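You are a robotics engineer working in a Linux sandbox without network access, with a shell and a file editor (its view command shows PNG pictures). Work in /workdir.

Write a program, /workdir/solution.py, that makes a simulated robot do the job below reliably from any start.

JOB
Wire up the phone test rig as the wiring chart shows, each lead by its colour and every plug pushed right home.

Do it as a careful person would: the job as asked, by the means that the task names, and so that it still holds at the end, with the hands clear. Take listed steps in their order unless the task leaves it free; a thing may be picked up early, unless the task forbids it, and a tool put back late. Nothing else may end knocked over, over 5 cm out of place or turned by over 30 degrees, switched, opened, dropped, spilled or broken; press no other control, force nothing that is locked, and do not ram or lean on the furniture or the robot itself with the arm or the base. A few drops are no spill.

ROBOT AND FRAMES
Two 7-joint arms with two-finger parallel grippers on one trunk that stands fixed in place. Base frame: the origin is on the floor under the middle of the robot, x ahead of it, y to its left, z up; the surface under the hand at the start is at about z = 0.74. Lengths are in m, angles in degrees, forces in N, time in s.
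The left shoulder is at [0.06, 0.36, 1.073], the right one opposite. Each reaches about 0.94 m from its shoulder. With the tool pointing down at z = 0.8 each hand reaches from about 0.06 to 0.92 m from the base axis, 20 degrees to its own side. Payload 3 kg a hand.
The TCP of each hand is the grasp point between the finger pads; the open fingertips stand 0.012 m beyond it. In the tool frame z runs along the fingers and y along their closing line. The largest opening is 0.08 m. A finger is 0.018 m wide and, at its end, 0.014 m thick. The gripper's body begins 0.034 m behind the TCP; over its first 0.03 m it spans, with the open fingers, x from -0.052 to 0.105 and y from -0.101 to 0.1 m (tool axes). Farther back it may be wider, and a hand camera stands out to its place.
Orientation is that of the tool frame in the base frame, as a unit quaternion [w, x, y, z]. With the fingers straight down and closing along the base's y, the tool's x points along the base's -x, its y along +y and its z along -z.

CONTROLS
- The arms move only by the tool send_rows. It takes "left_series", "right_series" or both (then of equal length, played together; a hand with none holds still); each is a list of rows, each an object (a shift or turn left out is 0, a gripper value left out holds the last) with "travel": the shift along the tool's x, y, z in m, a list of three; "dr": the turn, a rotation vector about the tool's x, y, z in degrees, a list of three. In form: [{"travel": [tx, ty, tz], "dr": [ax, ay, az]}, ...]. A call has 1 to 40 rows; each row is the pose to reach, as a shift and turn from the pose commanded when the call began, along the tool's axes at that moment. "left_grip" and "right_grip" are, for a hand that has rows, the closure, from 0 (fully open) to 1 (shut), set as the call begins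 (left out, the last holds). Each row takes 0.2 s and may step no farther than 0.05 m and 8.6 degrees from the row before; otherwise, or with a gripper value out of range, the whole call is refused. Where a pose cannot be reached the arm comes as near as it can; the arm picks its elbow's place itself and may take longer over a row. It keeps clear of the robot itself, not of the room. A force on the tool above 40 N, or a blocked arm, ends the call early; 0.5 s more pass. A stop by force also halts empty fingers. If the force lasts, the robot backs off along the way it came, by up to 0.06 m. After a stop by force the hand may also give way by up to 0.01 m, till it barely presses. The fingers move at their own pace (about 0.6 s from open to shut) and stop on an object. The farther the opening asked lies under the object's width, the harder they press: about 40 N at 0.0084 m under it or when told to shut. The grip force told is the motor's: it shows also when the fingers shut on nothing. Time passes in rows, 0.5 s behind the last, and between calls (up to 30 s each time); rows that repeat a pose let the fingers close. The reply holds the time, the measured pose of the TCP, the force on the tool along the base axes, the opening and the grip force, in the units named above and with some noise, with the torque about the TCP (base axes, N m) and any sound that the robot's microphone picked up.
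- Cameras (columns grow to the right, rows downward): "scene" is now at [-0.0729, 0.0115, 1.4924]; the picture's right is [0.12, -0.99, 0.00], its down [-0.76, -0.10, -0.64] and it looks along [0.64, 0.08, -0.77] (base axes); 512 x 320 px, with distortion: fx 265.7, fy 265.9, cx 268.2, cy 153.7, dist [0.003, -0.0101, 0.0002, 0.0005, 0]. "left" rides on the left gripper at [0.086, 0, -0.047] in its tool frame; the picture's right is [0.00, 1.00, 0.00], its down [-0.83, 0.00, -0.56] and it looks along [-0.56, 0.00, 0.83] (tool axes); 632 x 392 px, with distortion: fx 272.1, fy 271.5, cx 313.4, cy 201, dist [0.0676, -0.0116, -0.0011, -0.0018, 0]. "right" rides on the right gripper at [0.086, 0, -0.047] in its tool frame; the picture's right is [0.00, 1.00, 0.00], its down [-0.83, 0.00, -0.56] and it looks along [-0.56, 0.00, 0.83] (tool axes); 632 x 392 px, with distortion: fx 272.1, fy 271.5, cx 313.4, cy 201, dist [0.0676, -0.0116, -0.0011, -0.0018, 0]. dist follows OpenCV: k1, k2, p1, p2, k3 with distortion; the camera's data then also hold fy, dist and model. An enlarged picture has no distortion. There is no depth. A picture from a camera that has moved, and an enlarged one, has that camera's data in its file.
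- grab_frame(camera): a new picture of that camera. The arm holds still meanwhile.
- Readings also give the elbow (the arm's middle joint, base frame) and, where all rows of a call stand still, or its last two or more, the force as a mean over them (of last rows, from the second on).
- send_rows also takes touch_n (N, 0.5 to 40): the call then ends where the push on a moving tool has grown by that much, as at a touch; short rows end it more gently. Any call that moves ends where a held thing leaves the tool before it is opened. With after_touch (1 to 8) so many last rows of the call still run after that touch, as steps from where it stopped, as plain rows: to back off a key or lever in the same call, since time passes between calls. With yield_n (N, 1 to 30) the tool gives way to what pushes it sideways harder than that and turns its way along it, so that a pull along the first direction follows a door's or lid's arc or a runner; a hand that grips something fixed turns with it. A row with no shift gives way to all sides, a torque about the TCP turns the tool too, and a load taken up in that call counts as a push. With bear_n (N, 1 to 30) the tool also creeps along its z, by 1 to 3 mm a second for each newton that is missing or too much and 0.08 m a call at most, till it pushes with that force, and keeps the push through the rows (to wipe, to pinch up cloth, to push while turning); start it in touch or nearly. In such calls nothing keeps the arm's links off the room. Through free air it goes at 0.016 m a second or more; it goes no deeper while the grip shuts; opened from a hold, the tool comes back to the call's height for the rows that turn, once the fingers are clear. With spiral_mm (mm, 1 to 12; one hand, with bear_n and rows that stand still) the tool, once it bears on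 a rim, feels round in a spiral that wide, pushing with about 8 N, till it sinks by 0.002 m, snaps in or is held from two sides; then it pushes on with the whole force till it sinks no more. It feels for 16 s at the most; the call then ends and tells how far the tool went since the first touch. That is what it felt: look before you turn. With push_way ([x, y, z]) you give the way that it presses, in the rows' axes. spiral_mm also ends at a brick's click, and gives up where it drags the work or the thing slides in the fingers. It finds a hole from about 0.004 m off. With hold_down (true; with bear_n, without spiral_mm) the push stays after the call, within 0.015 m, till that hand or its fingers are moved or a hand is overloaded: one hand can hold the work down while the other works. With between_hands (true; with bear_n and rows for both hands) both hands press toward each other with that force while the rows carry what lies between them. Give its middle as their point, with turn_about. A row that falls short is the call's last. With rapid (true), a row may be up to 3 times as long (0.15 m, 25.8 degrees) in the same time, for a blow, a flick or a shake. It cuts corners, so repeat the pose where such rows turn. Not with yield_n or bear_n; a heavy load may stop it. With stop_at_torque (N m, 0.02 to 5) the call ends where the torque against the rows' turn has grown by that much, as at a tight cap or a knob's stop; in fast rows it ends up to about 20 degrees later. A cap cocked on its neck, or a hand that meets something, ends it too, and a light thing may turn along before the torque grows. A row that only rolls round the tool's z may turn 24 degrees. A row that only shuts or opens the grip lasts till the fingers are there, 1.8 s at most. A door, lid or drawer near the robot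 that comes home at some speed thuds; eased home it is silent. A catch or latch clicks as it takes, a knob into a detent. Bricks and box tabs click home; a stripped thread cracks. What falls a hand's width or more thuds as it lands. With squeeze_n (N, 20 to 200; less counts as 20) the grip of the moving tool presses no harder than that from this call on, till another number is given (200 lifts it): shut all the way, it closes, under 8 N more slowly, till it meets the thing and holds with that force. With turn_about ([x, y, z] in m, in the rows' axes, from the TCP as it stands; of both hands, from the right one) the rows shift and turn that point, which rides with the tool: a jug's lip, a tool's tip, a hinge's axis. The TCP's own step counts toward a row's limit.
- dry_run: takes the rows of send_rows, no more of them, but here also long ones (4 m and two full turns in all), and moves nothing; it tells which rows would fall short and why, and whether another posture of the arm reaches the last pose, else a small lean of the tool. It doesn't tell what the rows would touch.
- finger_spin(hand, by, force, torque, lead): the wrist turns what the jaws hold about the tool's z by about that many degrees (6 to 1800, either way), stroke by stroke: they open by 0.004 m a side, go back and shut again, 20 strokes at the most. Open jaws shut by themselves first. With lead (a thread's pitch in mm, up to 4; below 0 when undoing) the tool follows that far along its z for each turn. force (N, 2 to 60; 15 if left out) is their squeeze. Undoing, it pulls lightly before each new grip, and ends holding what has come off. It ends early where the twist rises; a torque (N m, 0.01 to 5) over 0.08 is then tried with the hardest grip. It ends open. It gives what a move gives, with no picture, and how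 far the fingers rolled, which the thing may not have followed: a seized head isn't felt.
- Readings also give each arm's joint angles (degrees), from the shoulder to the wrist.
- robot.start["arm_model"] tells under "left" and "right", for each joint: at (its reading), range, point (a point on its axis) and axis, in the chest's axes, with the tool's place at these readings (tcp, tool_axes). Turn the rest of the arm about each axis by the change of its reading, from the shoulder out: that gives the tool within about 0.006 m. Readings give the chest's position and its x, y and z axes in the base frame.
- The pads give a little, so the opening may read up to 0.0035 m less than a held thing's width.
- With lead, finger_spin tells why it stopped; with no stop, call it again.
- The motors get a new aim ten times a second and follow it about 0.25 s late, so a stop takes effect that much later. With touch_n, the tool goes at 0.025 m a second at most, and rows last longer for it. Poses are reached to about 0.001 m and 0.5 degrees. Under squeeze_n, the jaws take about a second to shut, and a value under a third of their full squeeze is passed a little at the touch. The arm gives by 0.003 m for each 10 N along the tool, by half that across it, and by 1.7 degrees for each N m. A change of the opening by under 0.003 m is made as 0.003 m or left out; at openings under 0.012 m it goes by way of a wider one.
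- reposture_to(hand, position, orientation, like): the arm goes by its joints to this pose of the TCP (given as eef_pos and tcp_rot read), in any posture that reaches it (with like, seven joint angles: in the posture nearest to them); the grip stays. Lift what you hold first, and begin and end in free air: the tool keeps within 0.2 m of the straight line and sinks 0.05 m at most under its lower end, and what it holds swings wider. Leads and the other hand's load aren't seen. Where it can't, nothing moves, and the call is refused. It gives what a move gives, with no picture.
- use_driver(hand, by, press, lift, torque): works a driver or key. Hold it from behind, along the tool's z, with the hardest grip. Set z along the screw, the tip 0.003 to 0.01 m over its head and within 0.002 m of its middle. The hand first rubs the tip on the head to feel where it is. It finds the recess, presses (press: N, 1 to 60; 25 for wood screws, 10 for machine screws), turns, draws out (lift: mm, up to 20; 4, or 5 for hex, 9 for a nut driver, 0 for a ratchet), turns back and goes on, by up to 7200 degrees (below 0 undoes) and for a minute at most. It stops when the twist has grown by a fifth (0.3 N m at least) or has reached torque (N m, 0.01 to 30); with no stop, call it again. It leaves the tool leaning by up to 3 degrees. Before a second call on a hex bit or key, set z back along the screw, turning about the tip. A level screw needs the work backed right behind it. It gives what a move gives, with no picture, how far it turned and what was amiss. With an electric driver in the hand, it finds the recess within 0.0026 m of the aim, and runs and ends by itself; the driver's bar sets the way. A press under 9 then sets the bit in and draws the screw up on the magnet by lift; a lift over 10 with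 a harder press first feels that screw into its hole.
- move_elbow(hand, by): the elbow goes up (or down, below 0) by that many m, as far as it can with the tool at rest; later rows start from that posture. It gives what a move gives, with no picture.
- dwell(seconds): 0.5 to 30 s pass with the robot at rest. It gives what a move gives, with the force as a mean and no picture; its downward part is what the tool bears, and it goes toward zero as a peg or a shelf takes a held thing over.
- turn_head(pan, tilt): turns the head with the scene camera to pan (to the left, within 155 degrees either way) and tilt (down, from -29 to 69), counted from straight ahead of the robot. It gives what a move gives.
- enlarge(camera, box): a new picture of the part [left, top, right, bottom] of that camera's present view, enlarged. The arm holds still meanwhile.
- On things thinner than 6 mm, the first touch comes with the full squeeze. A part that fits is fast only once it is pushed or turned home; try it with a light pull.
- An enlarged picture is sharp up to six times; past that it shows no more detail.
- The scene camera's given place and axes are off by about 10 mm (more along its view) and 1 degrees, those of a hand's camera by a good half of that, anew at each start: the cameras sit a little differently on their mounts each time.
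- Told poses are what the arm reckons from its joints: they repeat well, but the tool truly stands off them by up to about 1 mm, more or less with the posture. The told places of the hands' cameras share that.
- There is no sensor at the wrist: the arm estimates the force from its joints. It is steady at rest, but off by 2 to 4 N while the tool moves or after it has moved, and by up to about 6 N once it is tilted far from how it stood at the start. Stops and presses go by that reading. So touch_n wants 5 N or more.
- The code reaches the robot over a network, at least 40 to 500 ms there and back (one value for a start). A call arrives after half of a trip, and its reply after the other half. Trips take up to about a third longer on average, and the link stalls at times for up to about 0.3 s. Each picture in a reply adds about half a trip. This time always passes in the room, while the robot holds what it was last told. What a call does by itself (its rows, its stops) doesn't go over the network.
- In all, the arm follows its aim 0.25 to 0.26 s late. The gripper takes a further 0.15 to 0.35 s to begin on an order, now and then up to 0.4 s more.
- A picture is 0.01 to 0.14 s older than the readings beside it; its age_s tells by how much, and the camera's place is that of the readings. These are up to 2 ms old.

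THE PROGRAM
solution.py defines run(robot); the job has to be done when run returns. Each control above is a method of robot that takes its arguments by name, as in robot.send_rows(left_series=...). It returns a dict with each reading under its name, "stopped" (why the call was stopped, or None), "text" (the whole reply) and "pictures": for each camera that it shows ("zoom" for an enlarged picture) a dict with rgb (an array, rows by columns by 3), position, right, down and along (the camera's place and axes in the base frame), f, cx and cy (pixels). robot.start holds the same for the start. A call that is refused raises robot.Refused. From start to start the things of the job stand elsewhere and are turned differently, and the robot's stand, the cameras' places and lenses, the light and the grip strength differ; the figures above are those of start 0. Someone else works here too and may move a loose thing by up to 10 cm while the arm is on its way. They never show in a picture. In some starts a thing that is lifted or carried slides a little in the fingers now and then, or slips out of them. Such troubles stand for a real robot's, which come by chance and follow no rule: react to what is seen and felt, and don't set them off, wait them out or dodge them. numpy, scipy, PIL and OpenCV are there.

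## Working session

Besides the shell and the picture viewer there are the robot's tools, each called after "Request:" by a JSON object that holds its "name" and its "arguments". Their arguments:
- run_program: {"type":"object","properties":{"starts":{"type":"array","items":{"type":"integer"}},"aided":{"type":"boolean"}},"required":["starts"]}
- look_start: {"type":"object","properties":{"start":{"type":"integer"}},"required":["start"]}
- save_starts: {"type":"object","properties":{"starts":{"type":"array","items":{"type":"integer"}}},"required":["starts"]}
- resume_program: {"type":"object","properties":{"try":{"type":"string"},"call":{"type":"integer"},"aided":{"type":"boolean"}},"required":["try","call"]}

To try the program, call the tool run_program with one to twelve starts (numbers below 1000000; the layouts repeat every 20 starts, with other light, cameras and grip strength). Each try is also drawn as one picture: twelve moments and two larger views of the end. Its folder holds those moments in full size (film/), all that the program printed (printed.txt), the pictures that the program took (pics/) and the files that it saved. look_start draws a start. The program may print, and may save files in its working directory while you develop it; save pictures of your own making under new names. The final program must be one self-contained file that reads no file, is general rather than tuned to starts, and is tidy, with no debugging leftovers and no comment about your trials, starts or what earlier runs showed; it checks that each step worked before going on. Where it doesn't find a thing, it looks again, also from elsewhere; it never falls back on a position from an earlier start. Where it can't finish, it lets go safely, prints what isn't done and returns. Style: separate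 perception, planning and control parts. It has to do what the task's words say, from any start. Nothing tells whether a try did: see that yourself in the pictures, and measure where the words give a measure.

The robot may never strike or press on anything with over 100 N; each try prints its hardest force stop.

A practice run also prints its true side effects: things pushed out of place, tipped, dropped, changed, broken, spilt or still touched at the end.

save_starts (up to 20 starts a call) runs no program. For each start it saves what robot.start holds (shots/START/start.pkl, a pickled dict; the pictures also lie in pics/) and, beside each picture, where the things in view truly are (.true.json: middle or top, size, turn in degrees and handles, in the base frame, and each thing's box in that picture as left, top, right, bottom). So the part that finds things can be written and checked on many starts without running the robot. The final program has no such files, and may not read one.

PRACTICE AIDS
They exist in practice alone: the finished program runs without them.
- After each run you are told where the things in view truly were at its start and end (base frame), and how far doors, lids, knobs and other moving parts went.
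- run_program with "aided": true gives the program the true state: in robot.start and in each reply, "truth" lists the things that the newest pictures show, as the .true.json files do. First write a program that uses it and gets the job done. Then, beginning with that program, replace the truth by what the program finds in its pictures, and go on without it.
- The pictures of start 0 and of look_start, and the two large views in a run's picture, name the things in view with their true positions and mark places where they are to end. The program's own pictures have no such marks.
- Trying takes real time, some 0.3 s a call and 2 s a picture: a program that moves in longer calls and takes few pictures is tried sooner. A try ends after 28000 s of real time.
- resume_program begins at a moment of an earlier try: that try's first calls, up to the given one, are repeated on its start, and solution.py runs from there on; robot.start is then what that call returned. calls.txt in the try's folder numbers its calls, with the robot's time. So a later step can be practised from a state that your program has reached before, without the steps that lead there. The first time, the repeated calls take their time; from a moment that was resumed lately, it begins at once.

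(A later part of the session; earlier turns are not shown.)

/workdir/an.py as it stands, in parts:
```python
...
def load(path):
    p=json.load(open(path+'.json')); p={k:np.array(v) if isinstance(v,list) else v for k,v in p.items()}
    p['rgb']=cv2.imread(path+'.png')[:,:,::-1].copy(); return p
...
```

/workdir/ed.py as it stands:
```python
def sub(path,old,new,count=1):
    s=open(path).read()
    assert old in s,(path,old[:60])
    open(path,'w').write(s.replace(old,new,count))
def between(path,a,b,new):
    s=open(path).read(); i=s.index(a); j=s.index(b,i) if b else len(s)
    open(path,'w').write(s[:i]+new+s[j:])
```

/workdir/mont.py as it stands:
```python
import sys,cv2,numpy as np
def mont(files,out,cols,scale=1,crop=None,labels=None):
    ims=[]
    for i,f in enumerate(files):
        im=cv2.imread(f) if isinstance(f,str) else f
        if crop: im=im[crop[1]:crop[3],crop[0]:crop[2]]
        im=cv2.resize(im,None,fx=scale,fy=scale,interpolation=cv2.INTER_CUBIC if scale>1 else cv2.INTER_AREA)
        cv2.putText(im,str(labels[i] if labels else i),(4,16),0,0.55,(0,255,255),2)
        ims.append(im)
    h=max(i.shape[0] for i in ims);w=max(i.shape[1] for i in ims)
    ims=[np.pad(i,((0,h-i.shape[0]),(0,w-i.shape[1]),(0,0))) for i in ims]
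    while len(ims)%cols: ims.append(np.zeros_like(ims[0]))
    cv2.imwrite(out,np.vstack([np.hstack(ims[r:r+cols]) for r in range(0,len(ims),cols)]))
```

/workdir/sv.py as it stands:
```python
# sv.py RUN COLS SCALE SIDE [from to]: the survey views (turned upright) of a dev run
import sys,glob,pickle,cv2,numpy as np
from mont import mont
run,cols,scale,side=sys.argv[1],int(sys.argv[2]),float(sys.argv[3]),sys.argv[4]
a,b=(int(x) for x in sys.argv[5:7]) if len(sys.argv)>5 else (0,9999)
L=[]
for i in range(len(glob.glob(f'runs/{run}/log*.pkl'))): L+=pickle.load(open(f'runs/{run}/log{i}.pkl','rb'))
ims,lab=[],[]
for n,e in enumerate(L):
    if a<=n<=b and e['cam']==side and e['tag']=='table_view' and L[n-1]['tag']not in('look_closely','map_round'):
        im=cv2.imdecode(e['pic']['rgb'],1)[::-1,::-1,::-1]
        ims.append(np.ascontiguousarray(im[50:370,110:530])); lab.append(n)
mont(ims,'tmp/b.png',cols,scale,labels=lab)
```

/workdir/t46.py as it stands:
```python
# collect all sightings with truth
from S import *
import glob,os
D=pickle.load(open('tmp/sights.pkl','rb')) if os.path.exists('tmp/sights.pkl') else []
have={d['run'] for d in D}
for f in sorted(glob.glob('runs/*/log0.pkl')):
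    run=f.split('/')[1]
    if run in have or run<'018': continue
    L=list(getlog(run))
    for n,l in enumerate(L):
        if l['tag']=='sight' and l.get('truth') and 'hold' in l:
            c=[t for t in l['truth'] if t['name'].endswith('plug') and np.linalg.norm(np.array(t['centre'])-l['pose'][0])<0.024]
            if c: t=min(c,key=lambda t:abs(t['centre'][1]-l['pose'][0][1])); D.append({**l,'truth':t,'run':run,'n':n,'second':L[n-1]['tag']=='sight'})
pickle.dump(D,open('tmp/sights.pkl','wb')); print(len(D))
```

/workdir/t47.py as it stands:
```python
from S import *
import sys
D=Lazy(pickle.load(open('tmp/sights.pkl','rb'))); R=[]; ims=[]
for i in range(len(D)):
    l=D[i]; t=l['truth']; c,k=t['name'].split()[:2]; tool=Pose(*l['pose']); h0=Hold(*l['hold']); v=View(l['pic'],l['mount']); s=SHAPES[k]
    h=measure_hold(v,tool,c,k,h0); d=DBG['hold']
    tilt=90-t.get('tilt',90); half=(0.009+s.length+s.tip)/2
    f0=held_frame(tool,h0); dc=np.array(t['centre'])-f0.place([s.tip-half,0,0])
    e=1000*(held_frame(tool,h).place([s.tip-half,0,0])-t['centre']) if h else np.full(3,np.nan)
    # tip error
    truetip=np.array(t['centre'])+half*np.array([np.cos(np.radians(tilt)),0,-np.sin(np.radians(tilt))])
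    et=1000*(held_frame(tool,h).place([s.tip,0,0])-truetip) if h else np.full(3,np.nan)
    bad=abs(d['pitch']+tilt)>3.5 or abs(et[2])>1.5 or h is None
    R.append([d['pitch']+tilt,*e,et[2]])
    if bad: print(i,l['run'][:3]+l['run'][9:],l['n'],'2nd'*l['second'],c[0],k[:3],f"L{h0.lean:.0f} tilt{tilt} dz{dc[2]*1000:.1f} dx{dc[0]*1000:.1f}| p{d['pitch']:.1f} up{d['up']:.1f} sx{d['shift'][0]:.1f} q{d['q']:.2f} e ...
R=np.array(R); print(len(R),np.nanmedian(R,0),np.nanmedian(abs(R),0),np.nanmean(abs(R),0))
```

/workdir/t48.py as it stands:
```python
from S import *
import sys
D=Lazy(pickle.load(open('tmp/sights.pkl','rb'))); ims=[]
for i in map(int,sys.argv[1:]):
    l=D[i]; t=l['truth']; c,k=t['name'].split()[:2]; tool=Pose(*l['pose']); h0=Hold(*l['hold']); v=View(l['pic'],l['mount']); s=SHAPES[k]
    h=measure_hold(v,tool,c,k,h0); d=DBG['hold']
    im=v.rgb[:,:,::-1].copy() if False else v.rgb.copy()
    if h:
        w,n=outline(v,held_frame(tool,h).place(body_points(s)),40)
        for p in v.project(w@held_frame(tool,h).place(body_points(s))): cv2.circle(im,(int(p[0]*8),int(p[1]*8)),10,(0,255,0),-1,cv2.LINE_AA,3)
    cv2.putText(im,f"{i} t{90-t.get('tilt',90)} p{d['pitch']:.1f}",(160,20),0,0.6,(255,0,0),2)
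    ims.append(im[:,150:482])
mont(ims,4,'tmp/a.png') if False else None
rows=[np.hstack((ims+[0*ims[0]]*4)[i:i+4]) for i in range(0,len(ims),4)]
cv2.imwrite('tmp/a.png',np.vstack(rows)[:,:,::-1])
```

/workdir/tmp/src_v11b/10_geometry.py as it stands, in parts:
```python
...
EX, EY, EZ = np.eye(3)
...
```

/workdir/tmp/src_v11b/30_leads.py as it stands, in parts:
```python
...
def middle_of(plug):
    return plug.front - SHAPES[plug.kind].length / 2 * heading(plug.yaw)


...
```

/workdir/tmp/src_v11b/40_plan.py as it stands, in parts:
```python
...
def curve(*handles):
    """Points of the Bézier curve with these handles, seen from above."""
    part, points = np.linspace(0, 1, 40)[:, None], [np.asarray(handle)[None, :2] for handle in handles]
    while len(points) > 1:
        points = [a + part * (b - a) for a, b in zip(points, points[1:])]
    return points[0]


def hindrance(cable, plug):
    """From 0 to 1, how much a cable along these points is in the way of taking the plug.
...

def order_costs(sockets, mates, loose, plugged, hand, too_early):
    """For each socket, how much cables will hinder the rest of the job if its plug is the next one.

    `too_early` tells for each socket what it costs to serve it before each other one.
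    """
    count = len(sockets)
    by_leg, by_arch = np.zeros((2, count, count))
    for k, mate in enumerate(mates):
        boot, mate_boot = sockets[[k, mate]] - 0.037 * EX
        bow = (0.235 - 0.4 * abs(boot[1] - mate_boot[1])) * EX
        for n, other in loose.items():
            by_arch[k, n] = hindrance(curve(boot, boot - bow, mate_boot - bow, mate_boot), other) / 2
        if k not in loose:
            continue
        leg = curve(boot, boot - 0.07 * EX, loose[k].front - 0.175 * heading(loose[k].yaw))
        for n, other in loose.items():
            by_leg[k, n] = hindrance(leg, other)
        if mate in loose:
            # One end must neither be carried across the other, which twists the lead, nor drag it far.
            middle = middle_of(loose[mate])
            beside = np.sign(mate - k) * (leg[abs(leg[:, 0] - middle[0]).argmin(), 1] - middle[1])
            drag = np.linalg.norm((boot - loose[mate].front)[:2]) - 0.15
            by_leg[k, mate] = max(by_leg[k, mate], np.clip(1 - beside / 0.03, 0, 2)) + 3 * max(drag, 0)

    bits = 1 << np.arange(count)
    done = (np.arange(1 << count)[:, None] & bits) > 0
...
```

Request:
{"name": "run_program", "arguments": {"starts": [90,110,130,150,70,60,73,68,44], "aided": true}}

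```text
start 90: the program ran to its end; ended at 1085 s after 547 calls; force stops 0; side effects: none; picture: runs/037_start90/film.png
truly, at the start (base frame, m): blue lead middle [0.376, 0.188, 0.742]; blue phone plug middle [0.486, 0.204, 0.744], turned -96.0 degrees; blue usb plug middle [0.48, 0.149, 0.744], turned -96.0 degrees; red lead middle [0.415, -0.139, 0.743]; red banana plug middle [0.498, -0.061, 0.745], turned -66.0 degrees; red banana plug middle [0.526, -0.11, 0.745], turned -61.0 degrees; black lead middle [0.411, 0.079, 0.742]; black banana plug middle [0.525, 0.091, 0.745], turned -98.0 degrees; black banana plug middle [0.517, 0.036, 0.745], turned -98.0 degrees; white lead middle [0.334, -0.164, 0.743]; white usb plug middle [0.439, -0.129, 0.745], turned -86.0 degrees; white phone plug middle [0.442, -0.175, 0.745], turned -82.0 degrees; yellow lead middle [0.438, -0.399, 0.743]; yellow usb plug middle [0.545, -0.402, 0.744], turned -105.0 degrees; yellow power plug middle [0.54, -0.458, 0.745], turned -108.0 degrees; green lead middle [0.398, -0.334, 0.743]
truly, at the end (base frame, m): blue lead middle [0.485, 0.119, 0.76]; blue phone plug middle [0.591, 0.161, 0.776], turned -90.0 degrees; blue usb plug middle [0.591, 0.08, 0.776], turned -90.0 degrees; red lead middle [0.512, -0.076, 0.76]; red banana plug middle [0.593, 0.028, 0.776], turned -90.0 degrees; red banana plug middle [0.593, -0.078, 0.776], turned -90.0 degrees; black lead middle [0.485, -0.061, 0.758]; black banana plug middle [0.593, -0.014, 0.776], turned -90.0 degrees; black banana plug middle [0.593, -0.116, 0.776], turned -90.0 degrees; white lead middle [0.511, -0.176, 0.764]; white usb plug middle [0.591, -0.158, 0.776], turned -90.0 degrees; white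 phone plug middle [0.591, -0.287, 0.776], turned -91.0 degrees; yellow lead middle [0.504, -0.309, 0.767]; yellow usb plug middle [0.591, -0.198, 0.776], turned -89.0 degrees; yellow power plug middle [0.592, -0.421, 0.776], turned -91.0 degrees; green lead middle [0.516, -0.298, 0.765]
All twelve plugs are home.

start 110: the program ran to its end; ended at 813 s after 488 calls; force stops 0; side effects: none; picture: runs/037_start110/film.png
truly, at the start (base frame, m): blue lead middle [0.376, 0.188, 0.742]; blue usb plug middle [0.48, 0.149, 0.744], turned -96.0 degrees; red lead middle [0.415, -0.139, 0.743]; red banana plug middle [0.498, -0.061, 0.745], turned -66.0 degrees; red banana plug middle [0.526, -0.11, 0.745], turned -61.0 degrees; black lead middle [0.411, 0.079, 0.742]; black banana plug middle [0.517, 0.036, 0.745], turned -98.0 degrees; white lead middle [0.334, -0.164, 0.743]; white usb plug middle [0.439, -0.129, 0.745], turned -86.0 degrees; yellow lead middle [0.438, -0.399, 0.743]; yellow usb plug middle [0.545, -0.402, 0.744], turned -105.0 degrees; yellow power plug middle [0.54, -0.458, 0.745], turned -108.0 degrees; green lead middle [0.398, -0.334, 0.743]; green audio plug middle [0.51, -0.299, 0.745], turned -86.0 degrees; green audio plug middle [0.507, -0.352, 0.746], turned -86.0 degrees; address label middle [0.536, 0.345, 0.815], turned -90.0 degrees
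truly, at the end (base frame, m): blue lead middle [0.485, 0.118, 0.759]; blue phone plug middle [0.591, 0.161, 0.776], turned -90.0 degrees; blue usb plug middle [0.591, 0.08, 0.776], turned -90.0 degrees; red lead middle [0.514, -0.077, 0.759]; red banana plug middle [0.593, 0.028, 0.776], turned -90.0 degrees; red banana plug middle [0.593, -0.078, 0.776], turned -90.0 degrees; black lead middle [0.485, -0.061, 0.758]; black banana plug middle [0.593, -0.014, 0.776], turned -90.0 degrees; black banana plug middle [0.593, -0.116, 0.776], turned -90.0 degrees; white lead middle [0.511, -0.175, 0.763]; white usb plug middle [0.591, -0.158, 0.776], turned -90.0 degrees; white phone plug middle [0.591, -0.287, 0.776], turned -91.0 degrees; yellow lead middle [0.504, -0.309, 0.767]; yellow usb plug middle [0.591, -0.198, 0.777], turned -89.0 degrees; yellow power plug middle [0.592, -0.421, 0.776], turned -91.0 degrees; green lead middle [0.516, -0.297, 0.766]
truly, parts that move: brown mailer right wall top turns from 90 (shut) to 0 (open) degrees: 0 at the start, 0 to 0 on the way, 0 at the end
Going on from a new look: the fingers didn't close on the white lead alone.
All twelve plugs are home.

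start 130: the program ran to its end; ended at 857 s after 467 calls; force stops 0; side effects: none; picture: runs/037_start130/film.png
truly, at the start (base frame, m): blue lead middle [0.376, 0.188, 0.742]; blue phone plug middle [0.486, 0.204, 0.744], turned -96.0 degrees; blue usb plug middle [0.48, 0.149, 0.744], turned -96.0 degrees; red lead middle [0.415, -0.139, 0.743]; red banana plug middle [0.498, -0.061, 0.745], turned -66.0 degrees; red banana plug middle [0.526, -0.11, 0.745], turned -61.0 degrees; black lead middle [0.411, 0.079, 0.742]; black banana plug middle [0.525, 0.091, 0.745], turned -98.0 degrees; black banana plug middle [0.517, 0.036, 0.745], turned -98.0 degrees; white lead middle [0.334, -0.164, 0.743]; white usb plug middle [0.439, -0.129, 0.745], turned -86.0 degrees; white phone plug middle [0.442, -0.175, 0.745], turned -82.0 degrees; yellow lead middle [0.438, -0.399, 0.743]; yellow usb plug middle [0.545, -0.402, 0.744], turned -105.0 degrees; yellow power plug middle [0.54, -0.458, 0.745], turned -108.0 degrees; green lead middle [0.398, -0.334, 0.743]
truly, at the end (base frame, m): blue lead middle [0.485, 0.119, 0.76]; blue phone plug middle [0.591, 0.161, 0.776], turned -90.0 degrees; blue usb plug middle [0.591, 0.08, 0.776], turned -90.0 degrees; red lead middle [0.512, -0.075, 0.76]; red banana plug middle [0.593, 0.028, 0.776], turned -90.0 degrees; red banana plug middle [0.593, -0.078, 0.776], turned -90.0 degrees; black lead middle [0.485, -0.061, 0.758]; black banana plug middle [0.593, -0.014, 0.776], turned -90.0 degrees; black banana plug middle [0.593, -0.116, 0.776], turned -90.0 degrees; white lead middle [0.511, -0.175, 0.764]; white usb plug middle [0.591, -0.158, 0.776], turned -91.0 degrees; white phone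 plug middle [0.591, -0.287, 0.776], turned -91.0 degrees; yellow lead middle [0.503, -0.309, 0.767]; yellow usb plug middle [0.591, -0.198, 0.776], turned -89.0 degrees; yellow power plug middle [0.591, -0.421, 0.777], turned -91.0 degrees; green lead middle [0.516, -0.298, 0.765]
All twelve plugs are home.

start 150: the program ran to its end; ended at 1788 s after 1062 calls; force stops 0; side effects: none; picture: runs/037_start150/film.png
truly, at the start (base frame, m): blue lead middle [0.376, 0.188, 0.742]; blue phone plug middle [0.486, 0.204, 0.744], turned -96.0 degrees; blue usb plug middle [0.48, 0.149, 0.744], turned -96.0 degrees; red lead middle [0.415, -0.139, 0.743]; red banana plug middle [0.498, -0.061, 0.745], turned -66.0 degrees; red banana plug middle [0.526, -0.11, 0.745], turned -61.0 degrees; black lead middle [0.411, 0.079, 0.742]; black banana plug middle [0.525, 0.091, 0.745], turned -98.0 degrees; black banana plug middle [0.517, 0.036, 0.745], turned -98.0 degrees; white lead middle [0.334, -0.164, 0.743]; white usb plug middle [0.439, -0.129, 0.745], turned -86.0 degrees; white phone plug middle [0.442, -0.175, 0.745], turned -82.0 degrees; yellow lead middle [0.438, -0.399, 0.743]; yellow usb plug middle [0.545, -0.402, 0.744], turned -105.0 degrees; yellow power plug middle [0.54, -0.458, 0.745], turned -108.0 degrees; green lead middle [0.398, -0.334, 0.743]
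truly, at the end (base frame, m): blue lead middle [0.485, 0.118, 0.76]; blue phone plug middle [0.591, 0.161, 0.776], turned -90.0 degrees; red lead middle [0.501, -0.062, 0.765]; red banana plug middle [0.593, 0.028, 0.776], turned -90.0 degrees; red banana plug middle [0.593, -0.078, 0.776], turned -89.0 degrees; black lead middle [0.486, -0.069, 0.76]; black banana plug middle [0.593, -0.014, 0.776], turned -90.0 degrees; black banana plug middle [0.593, -0.116, 0.776], turned -90.0 degrees; white lead middle [0.447, -0.146, 0.749]; white usb plug middle [0.469, -0.209, 0.749], turned -105.0 degrees; white phone plug middle [0.582, -0.194, 0.744], turned 38.0 degrees; yellow lead middle [0.504, -0.31, 0.765]; yellow usb plug middle [0.591, -0.198, 0.776], turned -90.0 degrees; yellow power plug middle [0.592, -0.421, 0.776], turned -90.0 degrees; green lead middle [0.518, -0.296, 0.765]; green audio plug middle [0.593, -0.314, 0.776], turned -90.0 degrees
Going on from a new look: the left hand was stopped.
Going on from a new look: the plug for the red phone socket wasn't found.
Going on from a new look: the fingers didn't close on the white lead alone.
Going on from a new look: the plug for the red phone socket wasn't found.
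Going on from a new look: the plug for the red phone socket wasn't found.
Going on from a new look: the plug for the red phone socket wasn't found.
Going on from a new look: the plug for the red phone socket wasn't found.
Going on from a new look: the plug for the red phone socket wasn't found.
Going on from a new look: the plug for the red phone socket wasn't found.
Going on from a new look: the plug for the red phone socket wasn't found.
Going on from a new look: the plug for the red phone socket wasn't found.
Going on from a new look: the fingers didn't close on the white lead alone.
Going on from a new look: the fingers didn't close on the white lead alone.
Going on from a new look: the right hand was stopped.
Going on from a new look: the fingers didn't close on the white lead alone.
Going on from a new look: the right hand was stopped.
Going on from a new look: the fingers didn't close on the white lead alone.
Going on from a new look: the right hand was stopped.
Going on from a new look: the right hand was stopped.
Going on from a new look: the right hand was stopped.
Going on from a new look: the fingers didn't close on the white lead alone.
Going on from a new look: the fingers didn't close on the white lead alone.
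Going on from a new look: the right hand was stopped.
Going on from a new look: the fingers didn't close on the white lead alone.
Going on from a new look: the right hand was stopped.
Going on from a new look: the right hand was stopped.
Going on from a new look: the fingers didn't close on the white lead alone.
Going on from a new look: the right hand was stopped.
Going on from a new look: the right hand was stopped.
Going on from a new look: the fingers didn't close on the white lead alone.
Going on from a new look: the right hand was stopped.
Going on from a new look: the fingers didn't close on the white lead alone.
Going on from a new look: the plug for the meter USB A socket wasn't found.
Going on from a new look: the white plug is no longer where it was.
Not plugged in: meter USB A, red phone.

start 70: the program ran to its end; ended at 798 s after 484 calls; force stops 0; side effects: none; picture: runs/037_start70/film.png
truly, at the start (base frame, m): blue lead middle [0.376, 0.188, 0.742]; blue phone plug middle [0.486, 0.204, 0.744], turned -96.0 degrees; blue usb plug middle [0.48, 0.149, 0.744], turned -96.0 degrees; red lead middle [0.415, -0.139, 0.743]; red banana plug middle [0.498, -0.061, 0.745], turned -66.0 degrees; red banana plug middle [0.526, -0.11, 0.745], turned -61.0 degrees; black lead middle [0.411, 0.079, 0.742]; black banana plug middle [0.525, 0.091, 0.745], turned -98.0 degrees; black banana plug middle [0.517, 0.036, 0.745], turned -98.0 degrees; white lead middle [0.334, -0.164, 0.743]; white usb plug middle [0.439, -0.128, 0.745], turned -86.0 degrees; white phone plug middle [0.442, -0.175, 0.745], turned -82.0 degrees; yellow lead middle [0.439, -0.399, 0.743]; yellow usb plug middle [0.545, -0.401, 0.744], turned -105.0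 degrees; yellow power plug middle [0.541, -0.458, 0.745], turned -108.0 degrees; green lead middle [0.398, -0.334, 0.743]
truly, at the end (base frame, m): blue lead middle [0.485, 0.119, 0.76]; blue phone plug middle [0.591, 0.161, 0.777], turned -90.0 degrees; blue usb plug middle [0.591, 0.08, 0.776], turned -90.0 degrees; red lead middle [0.514, -0.076, 0.76]; red banana plug middle [0.593, 0.028, 0.776], turned -90.0 degrees; red banana plug middle [0.593, -0.078, 0.776], turned -90.0 degrees; black lead middle [0.485, -0.06, 0.757]; black banana plug middle [0.593, -0.014, 0.776], turned -90.0 degrees; black banana plug middle [0.593, -0.116, 0.776], turned -90.0 degrees; white lead middle [0.512, -0.175, 0.763]; white usb plug middle [0.591, -0.158, 0.776], turned -90.0 degrees; white phone plug middle [0.591, -0.287, 0.776], turned -91.0 degrees; yellow lead middle [0.503, -0.31, 0.766]; yellow usb plug middle [0.591, -0.198, 0.776], turned -90.0 degrees; yellow power plug middle [0.592, -0.421, 0.776], turned -91.0 degrees; green lead middle [0.517, -0.298, 0.765]
All twelve plugs are home.

start 60: the program ran to its end; ended at 920 s after 522 calls; force stops 0; side effects: none; picture: runs/037_start60/film.png
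truly, at the start (base frame, m): blue lead middle [0.577, 0.336, 0.742]; blue phone plug middle [0.681, 0.297, 0.744], turned -125.0 degrees; blue usb plug middle [0.649, 0.251, 0.744], turned -125.0 degrees; red lead middle [0.539, 0.069, 0.742]; red banana plug middle [0.653, 0.059, 0.745], turned -110.0 degrees; red banana plug middle [0.634, 0.006, 0.745], turned -108.0 degrees; black lead middle [0.521, 0.089, 0.745]; black banana plug middle [0.6, 0.174, 0.745], turned -54.0 degrees; black banana plug middle [0.628, 0.127, 0.746], turned -54.0 degrees; white lead middle [0.538, -0.062, 0.742]; white usb plug middle [0.648, -0.044, 0.744], turned -96.0 degrees; white phone plug middle [0.642, -0.1, 0.744], turned -96.0 degrees; yellow lead middle [0.405, -0.211, 0.742]; yellow usb plug middle [0.517, -0.206, 0.744], turned -102.0 degrees; yellow power plug middle [0.506, -0.261, 0.745], turned -102.0 degrees; green lead middle [0.522, -0.215, 0.743]
truly, at the end (base frame, m): blue lead middle [0.585, 0.218, 0.759]; blue phone plug middle [0.691, 0.261, 0.776], turned -90.0 degrees; blue usb plug middle [0.691, 0.18, 0.776], turned -90.0 degrees; red lead middle [0.585, 0.073, 0.758]; red banana plug middle [0.693, 0.128, 0.776], turned -90.0 degrees; red banana plug middle [0.693, 0.022, 0.776], turned -90.0 degrees; black lead middle [0.584, 0.034, 0.76]; black banana plug middle [0.693, 0.086, 0.776], turned -90.0 degrees; black banana plug middle [0.693, -0.016, 0.776], turned -90.0 degrees; white lead middle [0.587, -0.123, 0.758]; white usb plug middle [0.691, -0.058, 0.776], turned -90.0 degrees; white phone plug middle [0.69, -0.187, 0.776], turned -92.0 degrees; yellow lead middle [0.599, -0.21, 0.761]; yellow usb plug middle [0.691, -0.098, 0.776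], turned -89.0 degrees; yellow power plug middle [0.692, -0.321, 0.776], turned -90.0 degrees; green lead middle [0.587, -0.236, 0.757]
Going on from a new look: the black plug didn't find the supply OUT- socket.
All twelve plugs are home.

start 73: the program ran to its end; ended at 834 s after 518 calls; force stops 0; side effects: none; picture: runs/037_start73/film.png
truly, at the start (base frame, m): blue lead middle [0.506, 0.363, 0.742]; blue phone plug middle [0.61, 0.402, 0.744], turned -84.0 degrees; blue usb plug middle [0.616, 0.346, 0.744], turned -84.0 degrees; red lead middle [0.464, 0.105, 0.744]; red banana plug middle [0.576, 0.109, 0.745], turned -99.0 degrees; red banana plug middle [0.567, 0.054, 0.745], turned -99.0 degrees; black lead middle [0.471, 0.182, 0.742]; black banana plug middle [0.572, 0.237, 0.745], turned -76.0 degrees; black banana plug middle [0.586, 0.183, 0.745], turned -76.0 degrees; white lead middle [0.388, 0.085, 0.742]; white usb plug middle [0.499, 0.076, 0.744], turned -110.0 degrees; white phone plug middle [0.48, 0.023, 0.744], turned -110.0 degrees; yellow lead middle [0.433, -0.28, 0.742]; yellow usb plug middle [0.531, -0.227, 0.744], turned -76.0 degrees; yellow power plug middle [0.545, -0.281, 0.745], turned -76.0 degrees; green lead middle [0.393, -0.107, 0.742]
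truly, at the end (base frame, m): blue lead middle [0.535, 0.269, 0.759]; blue phone plug middle [0.641, 0.311, 0.776], turned -90.0 degrees; blue usb plug middle [0.641, 0.23, 0.776], turned -90.0 degrees; red lead middle [0.554, 0.082, 0.761]; red banana plug middle [0.643, 0.178, 0.776], turned -90.0 degrees; red banana plug middle [0.643, 0.072, 0.776], turned -90.0 degrees; black lead middle [0.534, 0.083, 0.759]; black banana plug middle [0.643, 0.136, 0.776], turned -90.0 degrees; black banana plug middle [0.643, 0.034, 0.776], turned -90.0 degrees; white lead middle [0.542, -0.051, 0.758]; white usb plug middle [0.641, -0.008, 0.776], turned -90.0 degrees; white phone plug middle [0.641, -0.137, 0.776], turned -91.0 degrees; yellow lead middle [0.549, -0.16, 0.762]; yellow usb plug middle [0.641, -0.048, 0.776], turned -90.0 degrees; yellow power plug middle [0.642, -0.271, 0.776], turned -90.0 degrees; green lead middle [0.535, -0.193, 0.758]
All twelve plugs are home.

start 68: the program ran to its end; ended at 902 s after 509 calls; force stops 0; side effects: none; picture: runs/037_start68/film.png
truly, at the start (base frame, m): blue lead middle [0.481, 0.343, 0.742]; blue phone plug middle [0.589, 0.319, 0.744], turned -117.0 degrees; blue usb plug middle [0.564, 0.269, 0.744], turned -117.0 degrees; red lead middle [0.45, 0.023, 0.742]; red banana plug middle [0.563, 0.042, 0.745], turned -95.0 degrees; red banana plug middle [0.559, -0.014, 0.745], turned -95.0 degrees; black lead middle [0.406, 0.125, 0.742]; black banana plug middle [0.515, 0.16, 0.745], turned -86.0 degrees; black banana plug middle [0.519, 0.104, 0.745], turned -86.0 degrees; white lead middle [0.374, -0.086, 0.742]; white usb plug middle [0.467, -0.025, 0.744], turned -72.0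 degrees; white phone plug middle [0.484, -0.079, 0.744], turned -72.0 degrees; yellow lead middle [0.446, -0.308, 0.742]; yellow usb plug middle [0.558, -0.31, 0.744], turned -105.0 degrees; yellow power plug middle [0.544, -0.364, 0.745], turned -105.0 degrees; green lead middle [0.322, -0.214, 0.742]
truly, at the end (base frame, m): blue lead middle [0.485, 0.219, 0.76]; blue phone plug middle [0.591, 0.261, 0.776], turned -90.0 degrees; blue usb plug middle [0.591, 0.18, 0.776], turned -90.0 degrees; red lead middle [0.485, 0.075, 0.758]; red banana plug middle [0.593, 0.128, 0.776], turned -90.0 degrees; red banana plug middle [0.593, 0.022, 0.776], turned -90.0 degrees; black lead middle [0.484, 0.034, 0.759]; black banana plug middle [0.593, 0.086, 0.776], turned -90.0 degrees; black banana plug middle [0.593, -0.016, 0.776], turned -90.0 degrees; white lead middle [0.488, -0.123, 0.758]; white usb plug middle [0.591, -0.058, 0.776], turned -90.0 degrees; white phone plug middle [0.591, -0.187, 0.776], turned -90.0 degrees; yellow lead middle [0.498, -0.209, 0.762]; yellow usb plug middle [0.591, -0.098, 0.776], turned -90.0 degrees; yellow power plug middle [0.592, -0.321, 0.776], turned -90.0 degrees; green lead middle [0.485, -0.24, 0.756]
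Going on from a new look: the red plug sits badly in the fingers.
All twelve plugs are home.

start 44: the program ran to its end; ended at 930 s after 552 calls; force stops 0; side effects: none; picture: runs/037_start44/film.png
truly, at the start (base frame, m): blue lead middle [0.492, 0.331, 0.742]; blue phone plug middle [0.599, 0.36, 0.744], turned -89.0 degrees; blue usb plug middle [0.6, 0.304, 0.744], turned -89.0 degrees; red lead middle [0.407, 0.077, 0.742]; red banana plug middle [0.519, 0.101, 0.745], turned -92.0 degrees; red banana plug middle [0.517, 0.045, 0.745], turned -92.0 degrees; black lead middle [0.434, 0.232, 0.742]; black banana plug middle [0.549, 0.233, 0.745], turned -104.0 degrees; black banana plug middle [0.536, 0.179, 0.745], turned -104.0 degrees; white lead middle [0.539, 0.036, 0.742]; white usb plug middle [0.614, 0.105, 0.744], turned -119.0 degrees; white phone plug middle [0.587, 0.056, 0.744], turned -119.0 degrees; yellow lead middle [0.389, -0.221, 0.742]; yellow usb plug middle [0.477, -0.153, 0.744], turned -67.0 degrees; yellow power plug middle [0.5, -0.204, 0.745], turned -67.0 degrees; green lead middle [0.518, -0.226, 0.743]
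truly, at the end (base frame, m): blue lead middle [0.556, 0.223, 0.765]; blue phone plug middle [0.641, 0.311, 0.776], turned -90.0 degrees; blue usb plug middle [0.641, 0.23, 0.776], turned -90.0 degrees; red lead middle [0.535, 0.127, 0.757]; red banana plug middle [0.643, 0.178, 0.776], turned -90.0 degrees; red banana plug middle [0.643, 0.072, 0.776], turned -90.0 degrees; black lead middle [0.538, 0.102, 0.758]; black banana plug middle [0.643, 0.136, 0.776], turned -90.0 degrees; black banana plug middle [0.643, 0.034, 0.776], turned -90.0 degrees; white lead middle [0.552, -0.103, 0.76]; white usb plug middle [0.641, -0.008, 0.776], turned -90.0 degrees; white phone plug middle [0.64, -0.136, 0.776], turned -93.0 degrees; yellow lead middle [0.549, -0.158, 0.759]; yellow usb plug middle [0.641, -0.048, 0.776], turned -90.0 degrees; yellow power plug middle [0.642, -0.271, 0.776], turned -90.0 degrees; green lead middle [0.536, -0.202, 0.758]
All twelve plugs are home.
```

```bash
cd /workdir && cp tmp/solution_v10_final.py solution.py; N=$(ls runs | tail -1 | cut -c1-3); python3 p2.py 60 $(ls runs | grep ^$N)
```

```text
start110  10 9 S8(p53,r43,c67) S6(p60,r15,c48)!grip[61] 6 8 7~4 11 S4~0(p106,r21,c33) 4 5 2 3 1 0 | 812s
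start130  10 9 S8(p53,r43,c69) 6 8 7~4 11 4 5 3 1 0 2 | 857s
start150  6 10 9 8 7~4 11 2 5 3 1 0 S4~16(p127,r121,c117)POP!stop[127] S4~24(p138,r89,c104) 4!lost[163] S8~20(p171,r83,c83)!grip[171]!lost[175]!lost[179]!lost[184]!lost[189]!lost[194]!lost[199]!lost[204]!lost[209] S8~12(p216,r109,c107)!grip[216] S8~20(p223,r51,c79)!grip[223] S8~20(p232,r93,c95)!stop[232] S8~20(p239,r107,c109)!grip[239] S8~20(p248,r107,c123)!stop[248] S8~20(p256,r131,c145)!grip[256] S8~20(p263,r93,c151)!stop[263] S8~16(p270,r109,c109)!stop[270] S8~16(p277,r123,c121)!stop[277] S8~20(p284,r83,c131)!grip[284] S8~16(p291,r147,c161)!grip[291] S8~16(p298,r107,c123)!stop[298] S8~16(p305,r123,c121)!grip[305] S8~8(p312,r157,c170)!stop[312] S8~20(p320,r83,c131)!stop[320] S8~16(p327,r107,c105)!grip[327] S8~16(p334,r133,c133)!stop[334] S8~0(p341,r165,c159)!stop[341] S8~36(p348,r125,c133)!grip[348] S8(p356,r139,c126)!stop[356] S8~4(p365,r107,c105)POP 6!grip[379]!lost[384] 6!gone[394] | 1788s
start44  S11(p34,r84,c70) S11(p45,r52,c38) 8 S11(p66,r52,c38) 6 5 S4~0(p100,r15,c63) 2 1 S3(p127,r12,c67) 0 3 4 7 11 S10(p178,r26,c56) 10 9~16 | 930s
start60  4 5 2 1 3~4!miss[65] 3~0 S0(p80,r77,c66) 0 8 7(c54,p108) 6~0 S10(p126,r53,c38) 10 11 9 | 920s
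start68  S1(p27,r17,c0) 2!bad[39] 4 5 2 10 9 8 6(c60,p114) 7~0 11 3~0 1 S0(p154,r77,c82) 0 | 902s
start70  10 9 S8(p53,r43,c71) 6 8 7~4 11 S4~0(p96,r15,c53) 4 5 3 1 0 2 | 798s
start73  10 11 9 8 6 7~16(c78,p75) 4 5 2 3 S1(p123,r47,c50) 1 S0(p136,r77,c66) 0 5 | 834s
start90  10 9 S8(p53,r43,c67) 6 8 7~4 11 4 5 3 1 0 2 0 0 1 | 1085s
```

```bash
cd /workdir && python3 sv.py 037_start150 4 0.85 right 20 175; cp tmp/b.png tmp/a.png; python3 sv.py 037_start150 4 0.85 left 80 150; grep -E ' (costs|survey) ' runs/037_start150/out.txt | head -26 | sed 's/bulky.*//; s/  */ /g' | cut -c1-260
```

```text
37s c25 p13 survey side=right loose=[6, 7, 8, 9, 10, 11] early=[(7, 8, 0.35519999999999996), (7, 9, 0.46240000000000014), (7, 10, 0.722)] 
75s c46 p25 survey side=left loose=[0, 1, 2, 3, 4, 5, 6, 7, 8, 9, 10, 11] early=[(2, 6, 1.0), (4, 6, 1.0), (7, 8, 0.35519999999999996), (7, 9, 0.46240000000000014), (7, 10, 0.722)] 
75s c46 p25 costs c=[1.2 1.3 2.3 2.8 2.8 1.4 1.1 2.4 1.2 1. 1. 1.1]
88s c55 p32 survey side=right loose=[0, 1, 2, 3, 4, 5, 6, 7, 8, 9, 10, 11] early=[(2, 6, 1.0), (4, 6, 1.0), (7, 8, 0.35519999999999996), (7, 9, 0.46240000000000014), (7, 10, 0.722), (8, 2, 0.25), (8, 4, 0.25)] 
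88s c55 p32 costs c=[1.7 1.7 2.7 3.3 3. 1.8 1.2 2.6 1.6 1.2 1.2 1.2]
143s c85 p42 survey side=right loose=[0, 1, 2, 3, 4, 5, 7, 8, 9, 10, 11] early=[(2, 6, 1.0), (4, 6, 1.0), (7, 8, 0.35519999999999996), (7, 9, 0.46240000000000014), (7, 10, 0.722)] 
143s c85 p42 costs c=[1.2 1.2 1.2 2.7 0.9 1.3 inf 2.2 1.1 0.8 0.8 0.8]
200s c121 p51 survey side=right loose=[0, 1, 2, 3, 4, 5, 7, 8, 9, 11] early=[(2, 6, 1.0), (4, 6, 1.0), (7, 8, 0.35519999999999996), (7, 9, 0.46240000000000014)] 
200s c121 p51 costs c=[1.2 1.2 1.2 2.7 0.9 1.3 inf 1.5 1.2 0.8 inf 0.8]
247s c149 p59 survey side=right loose=[0, 1, 2, 3, 4, 5, 7, 8, 11] early=[(2, 6, 1.0), (4, 6, 1.0), (7, 8, 0.35519999999999996)] 
247s c149 p59 costs c=[1.2 1.2 1.2 2.7 0.9 1.3 inf 1.2 0.8 inf inf 0.8]
300s c174 p66 survey side=right loose=[0, 1, 2, 3, 4, 5, 7, 11] early=[(2, 6, 1.0), (4, 6, 1.0)] 
300s c174 p66 costs c=[1.2 1.2 1.2 2.7 0.9 1.3 inf 0.8 inf inf inf 0.8]
363s c205 p73 survey side=right loose=[0, 1, 2, 3, 4, 5, 11] early=[(2, 6, 1.0), (4, 6, 1.0)] 
363s c205 p73 costs c=[0.7 0.7 0.7 2.2 0.4 0.8 inf inf inf inf inf 0.3]
406s c229 p78 survey side=right loose=[0, 1, 2, 3, 4, 5] early=[(2, 6, 1.0), (4, 6, 1.0)] 
406s c229 p78 costs c=[0.5 0.6 0.6 2.1 0.3 0.7 inf inf inf inf inf inf]
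412s c238 p85 survey side=left loose=[0, 1, 2, 3, 4, 5] early=[] 
412s c238 p85 costs c=[0.7 0.8 0.5 2.3 0.6 1.2 inf inf inf inf inf inf]
478s c275 p95 survey side=left loose=[0, 1, 3, 4, 5] early=[] 
478s c275 p95 costs c=[0.4 0.5 inf 2. 0.5 0.2 inf inf inf inf inf inf]
532s c306 p104 survey side=left loose=[0, 1, 3, 4] early=[] 
532s c306 p104 costs c=[0.2 0.4 inf 0. 0. inf inf inf inf inf inf inf]
582s c336 p112 survey side=left loose=[0, 1, 4] early=[] 
582s c336 p112 costs c=[0.2 0. inf inf 0. inf inf inf inf inf inf inf]
640s c368 p119 survey side=left loose=[0, 4] early=[] 
```

View /workdir/tmp/a.png

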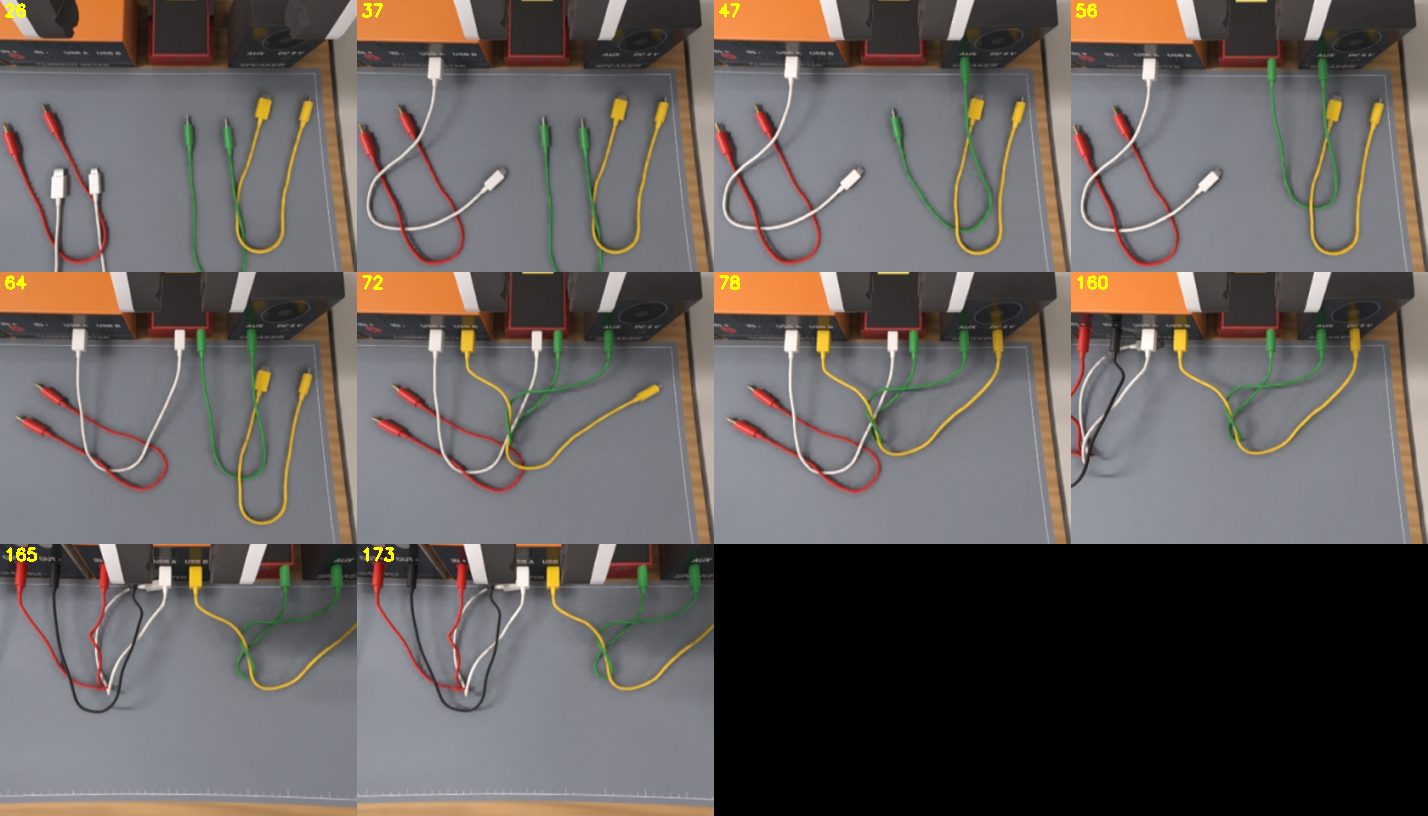

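View /workdir/tmp/b.png

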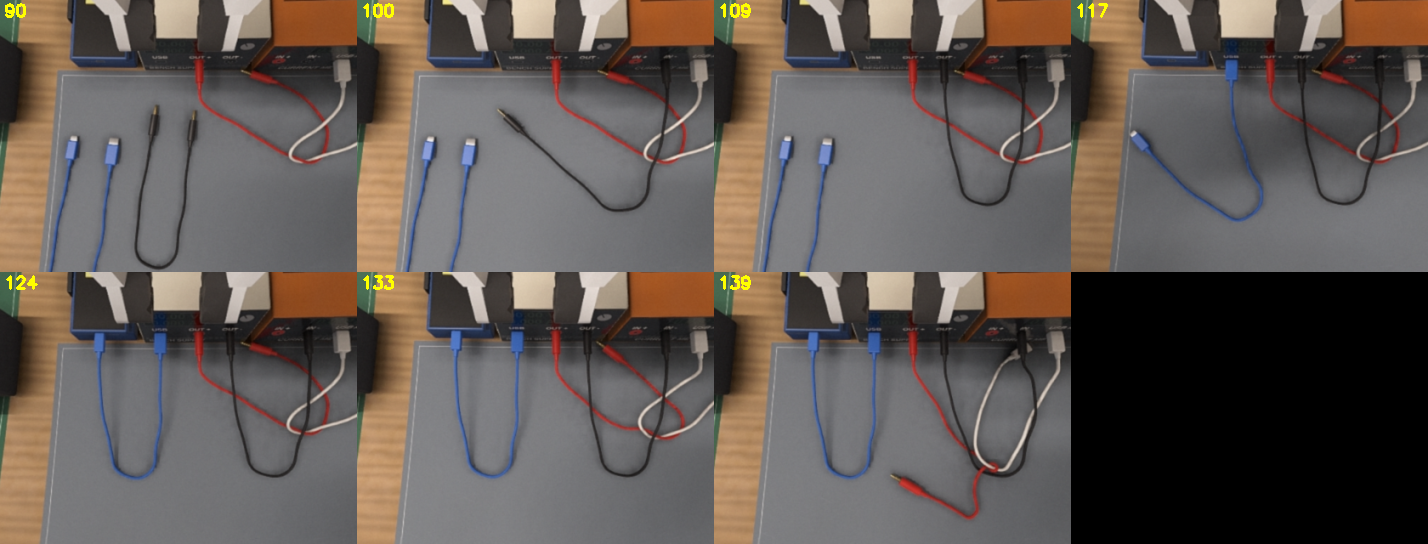

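```bash
cd /workdir && python3 - <<'E'
from ed import *
f='src/40_plan.py'
sub(f,'''def order_costs(''','''def overhang(place, plug):
    """How much a plug in the socket at this place is in the way of taking one that lies close to the rig."""
    before, beside, _ = abs(middle_of(plug) - place)
    return 1.5 * max(1 - beside / 0.12, 0.0) * (before < 0.04)


def order_costs(''')
sub(f,"mate_boot), other) / 2\n","mate_boot), other) / 2 + overhang(sockets[k], other)\n")
sub(f,"by_leg[k, n] = hindrance(leg, other)\n","by_leg[k, n] = hindrance(leg, other) + overhang(sockets[k], other)\n")
sub(f,"""        bow = (0.235 - 0.4 * abs(boot[1] - mate_boot[1])) * EX
""","""        bow = (0.235 - 0.4 * abs(boot[1] - mate_boot[1])) * EX
        arch = curve(boot, boot - bow, mate_boot - bow, mate_boot)
""")
sub(f,"hindrance(curve(boot, boot - bow, mate_boot - bow, mate_boot), other)","hindrance(arch, other)")
E
grep -E ' p6[1-5] ' runs/037_start60/out.txt | grep -vE 'posture|probe' | cut -c1-170|head -30; grep -E ' p3[6-9] ' runs/037_start68/out.txt | cut -c1-170; grep -E 'seat|again' runs/037_start73/out.txt | head -16 | cut -c1-120; python3 t46.py
```

```text
298s c171 p61 close d=[-0.12  -0.329  0.   ] yaw=-0.3323 q=0.8066 was=0.7836
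298s c171 p61 heights z=None
298s c171 p61 STEP k=3 shift=None grasp=((47.815), (28.0), (0.024), (0.011), (0.02), (15.422)) entry=[-0.0035 -0.002   0.    ] draw=0.026 bl=set() at=[0.6082 0.1817 0.745
304s c173 p62 hover d=[0.9 1.3 0. ] yaw=0.2308 q=0.8242
311s c178 p63 hover d=[1.9 1.7 0. ] yaw=0.6738 q=0.6191
316s c180 p63 gripped gap=0.0099 force=[-2.2  1.5  2.3] err=[-0.0277 -0.6847  0.1857]
325s c183 p64 hold shift=[-2.9 -0.2  0.5] q=0.6772 up=0.4427 pitch=6.5 edge=0.5886
325s c183 p64 socket score=0.4222 shift=[ 0.     -0.6202 -0.5767]
333s c189 p65 hold shift=[ 3.4  0.9 -1. ] q=0.657 up=-0.6504 pitch=0.5 edge=0.6638
333s c189 p65 socket score=0.5662 shift=[ 0.      0.1895 -0.6056]
376s c215 p65 MISHAP what=the black plug didn't find the supply OUT- socket
124s c68 p37 close d=[0.2412 0.0128 0.    ] yaw=0.3323 q=0.9151 was=0.9068
124s c68 p37 heights z=None
124s c68 p37 posture room=24 same=False
124s c68 p37 STEP k=2 shift=None grasp=((-4.698), (24.0), (0.021), (0.011), (0.02), (7.2)) entry=None draw=0.008 bl=set() at=[0.5762 0.0414 0.7454]
132s c71 p38 hover d=[-0.6277 -0.2769  0.    ] yaw=-0.2769 q=0.8803
137s c73 p38 gripped gap=0.0096 force=[0.1 1.6 2.5] err=[ 0.3736 -0.1317 -0.0923]
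146s c76 p39 hold shift=[-5.1 -0.   0.7] q=0.6323 up=0.3905 pitch=1.75 edge=0.898
153s c78 p39 MISHAP what=the red plug sits badly in the fingers
781s c467 p145 seat colour=blue kind=phone shift=[1.2 1. ] q=0.7818
781s c468 p146 seat colour=blue kind=usb shift=[0.8086 0.7257] q=0.8715
781s c469 p147 seat colour=red kind=banana shift=[0.9157 0.7914] q=0.8477
781s c470 p148 seat colour=black kind=banana shift=[0.62   0.7914] q=0.8376
781s c471 p149 seat colour=red kind=banana shift=[0.47   0.5343] q=0.8485
781s c472 p150 seat colour=black kind=banana shift=[0.1443 0.9343] q=0.7516
788s c475 p151 seat colour=white kind=usb shift=[1.1429 0.2857] q=0.8533
788s c476 p152 seat colour=yellow kind=usb shift=[1.5 0.5] q=0.8687
788s c477 p153 seat colour=white kind=phone shift=[0.9843 0.6271] q=0.8648
788s c478 p154 seat colour=green kind=audio shift=[0.8857 0.0857] q=0.8944
788s c479 p155 seat colour=green kind=audio shift=[1.1771 0.1229] q=0.8669
788s c480 p156 seat colour=yellow kind=power shift=[1.1771 0.2014] q=0.8587
796s c485 p158 STEP k=5 shift=None again=1
822s c501 p159 seat colour=black kind=banana shift=[0.1443 1.0129] q=0.7584
824s c504 p161 seat colour=blue kind=phone shift=[1.13   1.1371] q=0.7957
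824s c505 p162 seat colour=blue kind=usb shift=[0.7014 0.8329] q=0.873
437
```

```bash
cd /workdir && sed -i 's/for i in range(len(D)):/for i in range(int(sys.argv[1]) if len(sys.argv)>1 else 0,len(D)):/' t47.py; python3 t47.py 336; python3 - <<'E'
import pickle
D=pickle.load(open('/workdir/tmp/sights.pkl','rb'))
print([(i,d['run'],d['n'],d['truth']['centre'],d['truth']['tilt']) for i,d in enumerate(D) if (d['run'],d['n']) in (('037_start60',64),('037_start60',65),('037_start68',39))])
E
grep -E ' p6[45] ' runs/037_start60/out.txt | grep probe | cut -c1-90
```

```text
340 037110 90  y usb L16 tilt0 dz0.5 dx-0.8| p4.5 up-2.0 sx0.2 q0.64 e1.00 tipz0.4
371 03744 92  b ban L16 tilt0 dz0.7 dx1.7| p0.2 up-1.4 sx2.2 q0.68 e0.56 tipz-1.8
372 03744 112  r ban L24 tilt0 dz0.5 dx2.3| p-0.2 up-1.2 sx1.3 q0.79 e0.92 tipz-1.8
373 03744 121  b usb L24 tilt0 dz0.4 dx1.5| p-0.2 up-1.7 sx2.0 q0.81 e0.98 tipz-2.4
376 03744 153  r ban L16 tilt0 dz0.1 dx3.3| p-0.8 up-0.9 sx1.2 q0.61 e0.91 tipz-1.5
383 03760 64  b ban L28 tilt0 dz-0.2 dx-2.9| p6.5 up0.4 sx-2.9 q0.68 e0.59 tipz5.8
384 03760 65 2nd b ban L22 tilt6 dz-2.5 dx-1.0| p0.5 up-0.7 sx3.4 q0.66 e0.66 tipz5.1
407 03770 111  r ban L20 tilt0 dz-0.1 dx-2.6| p0.2 up1.8 sx-3.5 q0.61 e0.78 tipz1.9
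408 03770 121  b ban L16 tilt0 dz-0.1 dx-1.7| p1.2 up0.6 sx1.8 q0.71 e0.48 tipz1.6
409 03770 130  b ban L24 tilt0 dz-0.5 dx-2.7| p-0.8 up1.9 sx-4.5 q0.66 e0.62 tipz2.0
410 03770 138  b usb L24 tilt0 dz-0.4 dx-2.4| p0.8 up1.5 sx0.2 q0.73 e0.98 tipz2.3
412 03770 151  r ban L28 tilt-1 dz-0.1 dx-2.1| p0.5 up1.4 sx-3.2 q0.73 e0.92 tipz1.6
419 03773 100  b ban L16 tilt0 dz0.4 dx-0.5| p3.8 up-1.2 sx1.8 q0.69 e0.51 tipz1.4
427 03790 80  y usb L16 tilt0 dz-0.2 dx0.5| p4.2 up-1.9 sx-0.5 q0.62 e0.99 tipz0.9
101 [ 0.25    0.0505  0.1092 -0.0385  0.1941] [0.5    0.7204 0.3677 0.424  0.4314] [0.7649 0.8614 0.5434 0.6072 0.705 ]
[(383, '037_start60', 64, [0.658, 0.086, 0.768], 90), (384, '037_start60', 65, [0.66, 0.086, 0.769], 84), (391, '037_start68', 39, [0.56, 0.128, 0.768], 93)]
330s c186 p64 probe at=[-13.9  -0.6  -0.2] push=8.5 heard=None
338s c192 p65 probe at=[-12.5  -0.3   0.2] push=4.8 heard=None
339s c193 p65 probe at=[-12.5  -0.3   0.3] push=13.1 heard=None
344s c196 p65 probe at=[-12.5  -0.7   0.6] push=7.2 heard=None
348s c199 p65 probe at=[-12.5  -0.3  -0.8] push=1.7 heard=None
349s c200 p65 probe at=[-12.4  -0.3  -0.7] push=9.6 heard=None
353s c203 p65 probe at=[-12.5   0.3  -0.8] push=4.8 heard=None
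355s c204 p65 probe at=[-12.4   0.2  -0.7] push=12.5 heard=None
359s c207 p65 probe at=[-12.5  -0.7  -0.4] push=3.1 heard=None
360s c208 p65 probe at=[-12.4  -0.7  -0.3] push=12.1 heard=None
365s c211 p65 probe at=[-12.4  -0.4  -0.2] push=6.4 heard=None
366s c212 p65 probe at=[-12.3  -0.3  -0.1] push=12.6 heard=None
```

```bash
cd /workdir && python3 t48.py 383 384 391 242 419 127 177 373
```

```text
(no output)
```

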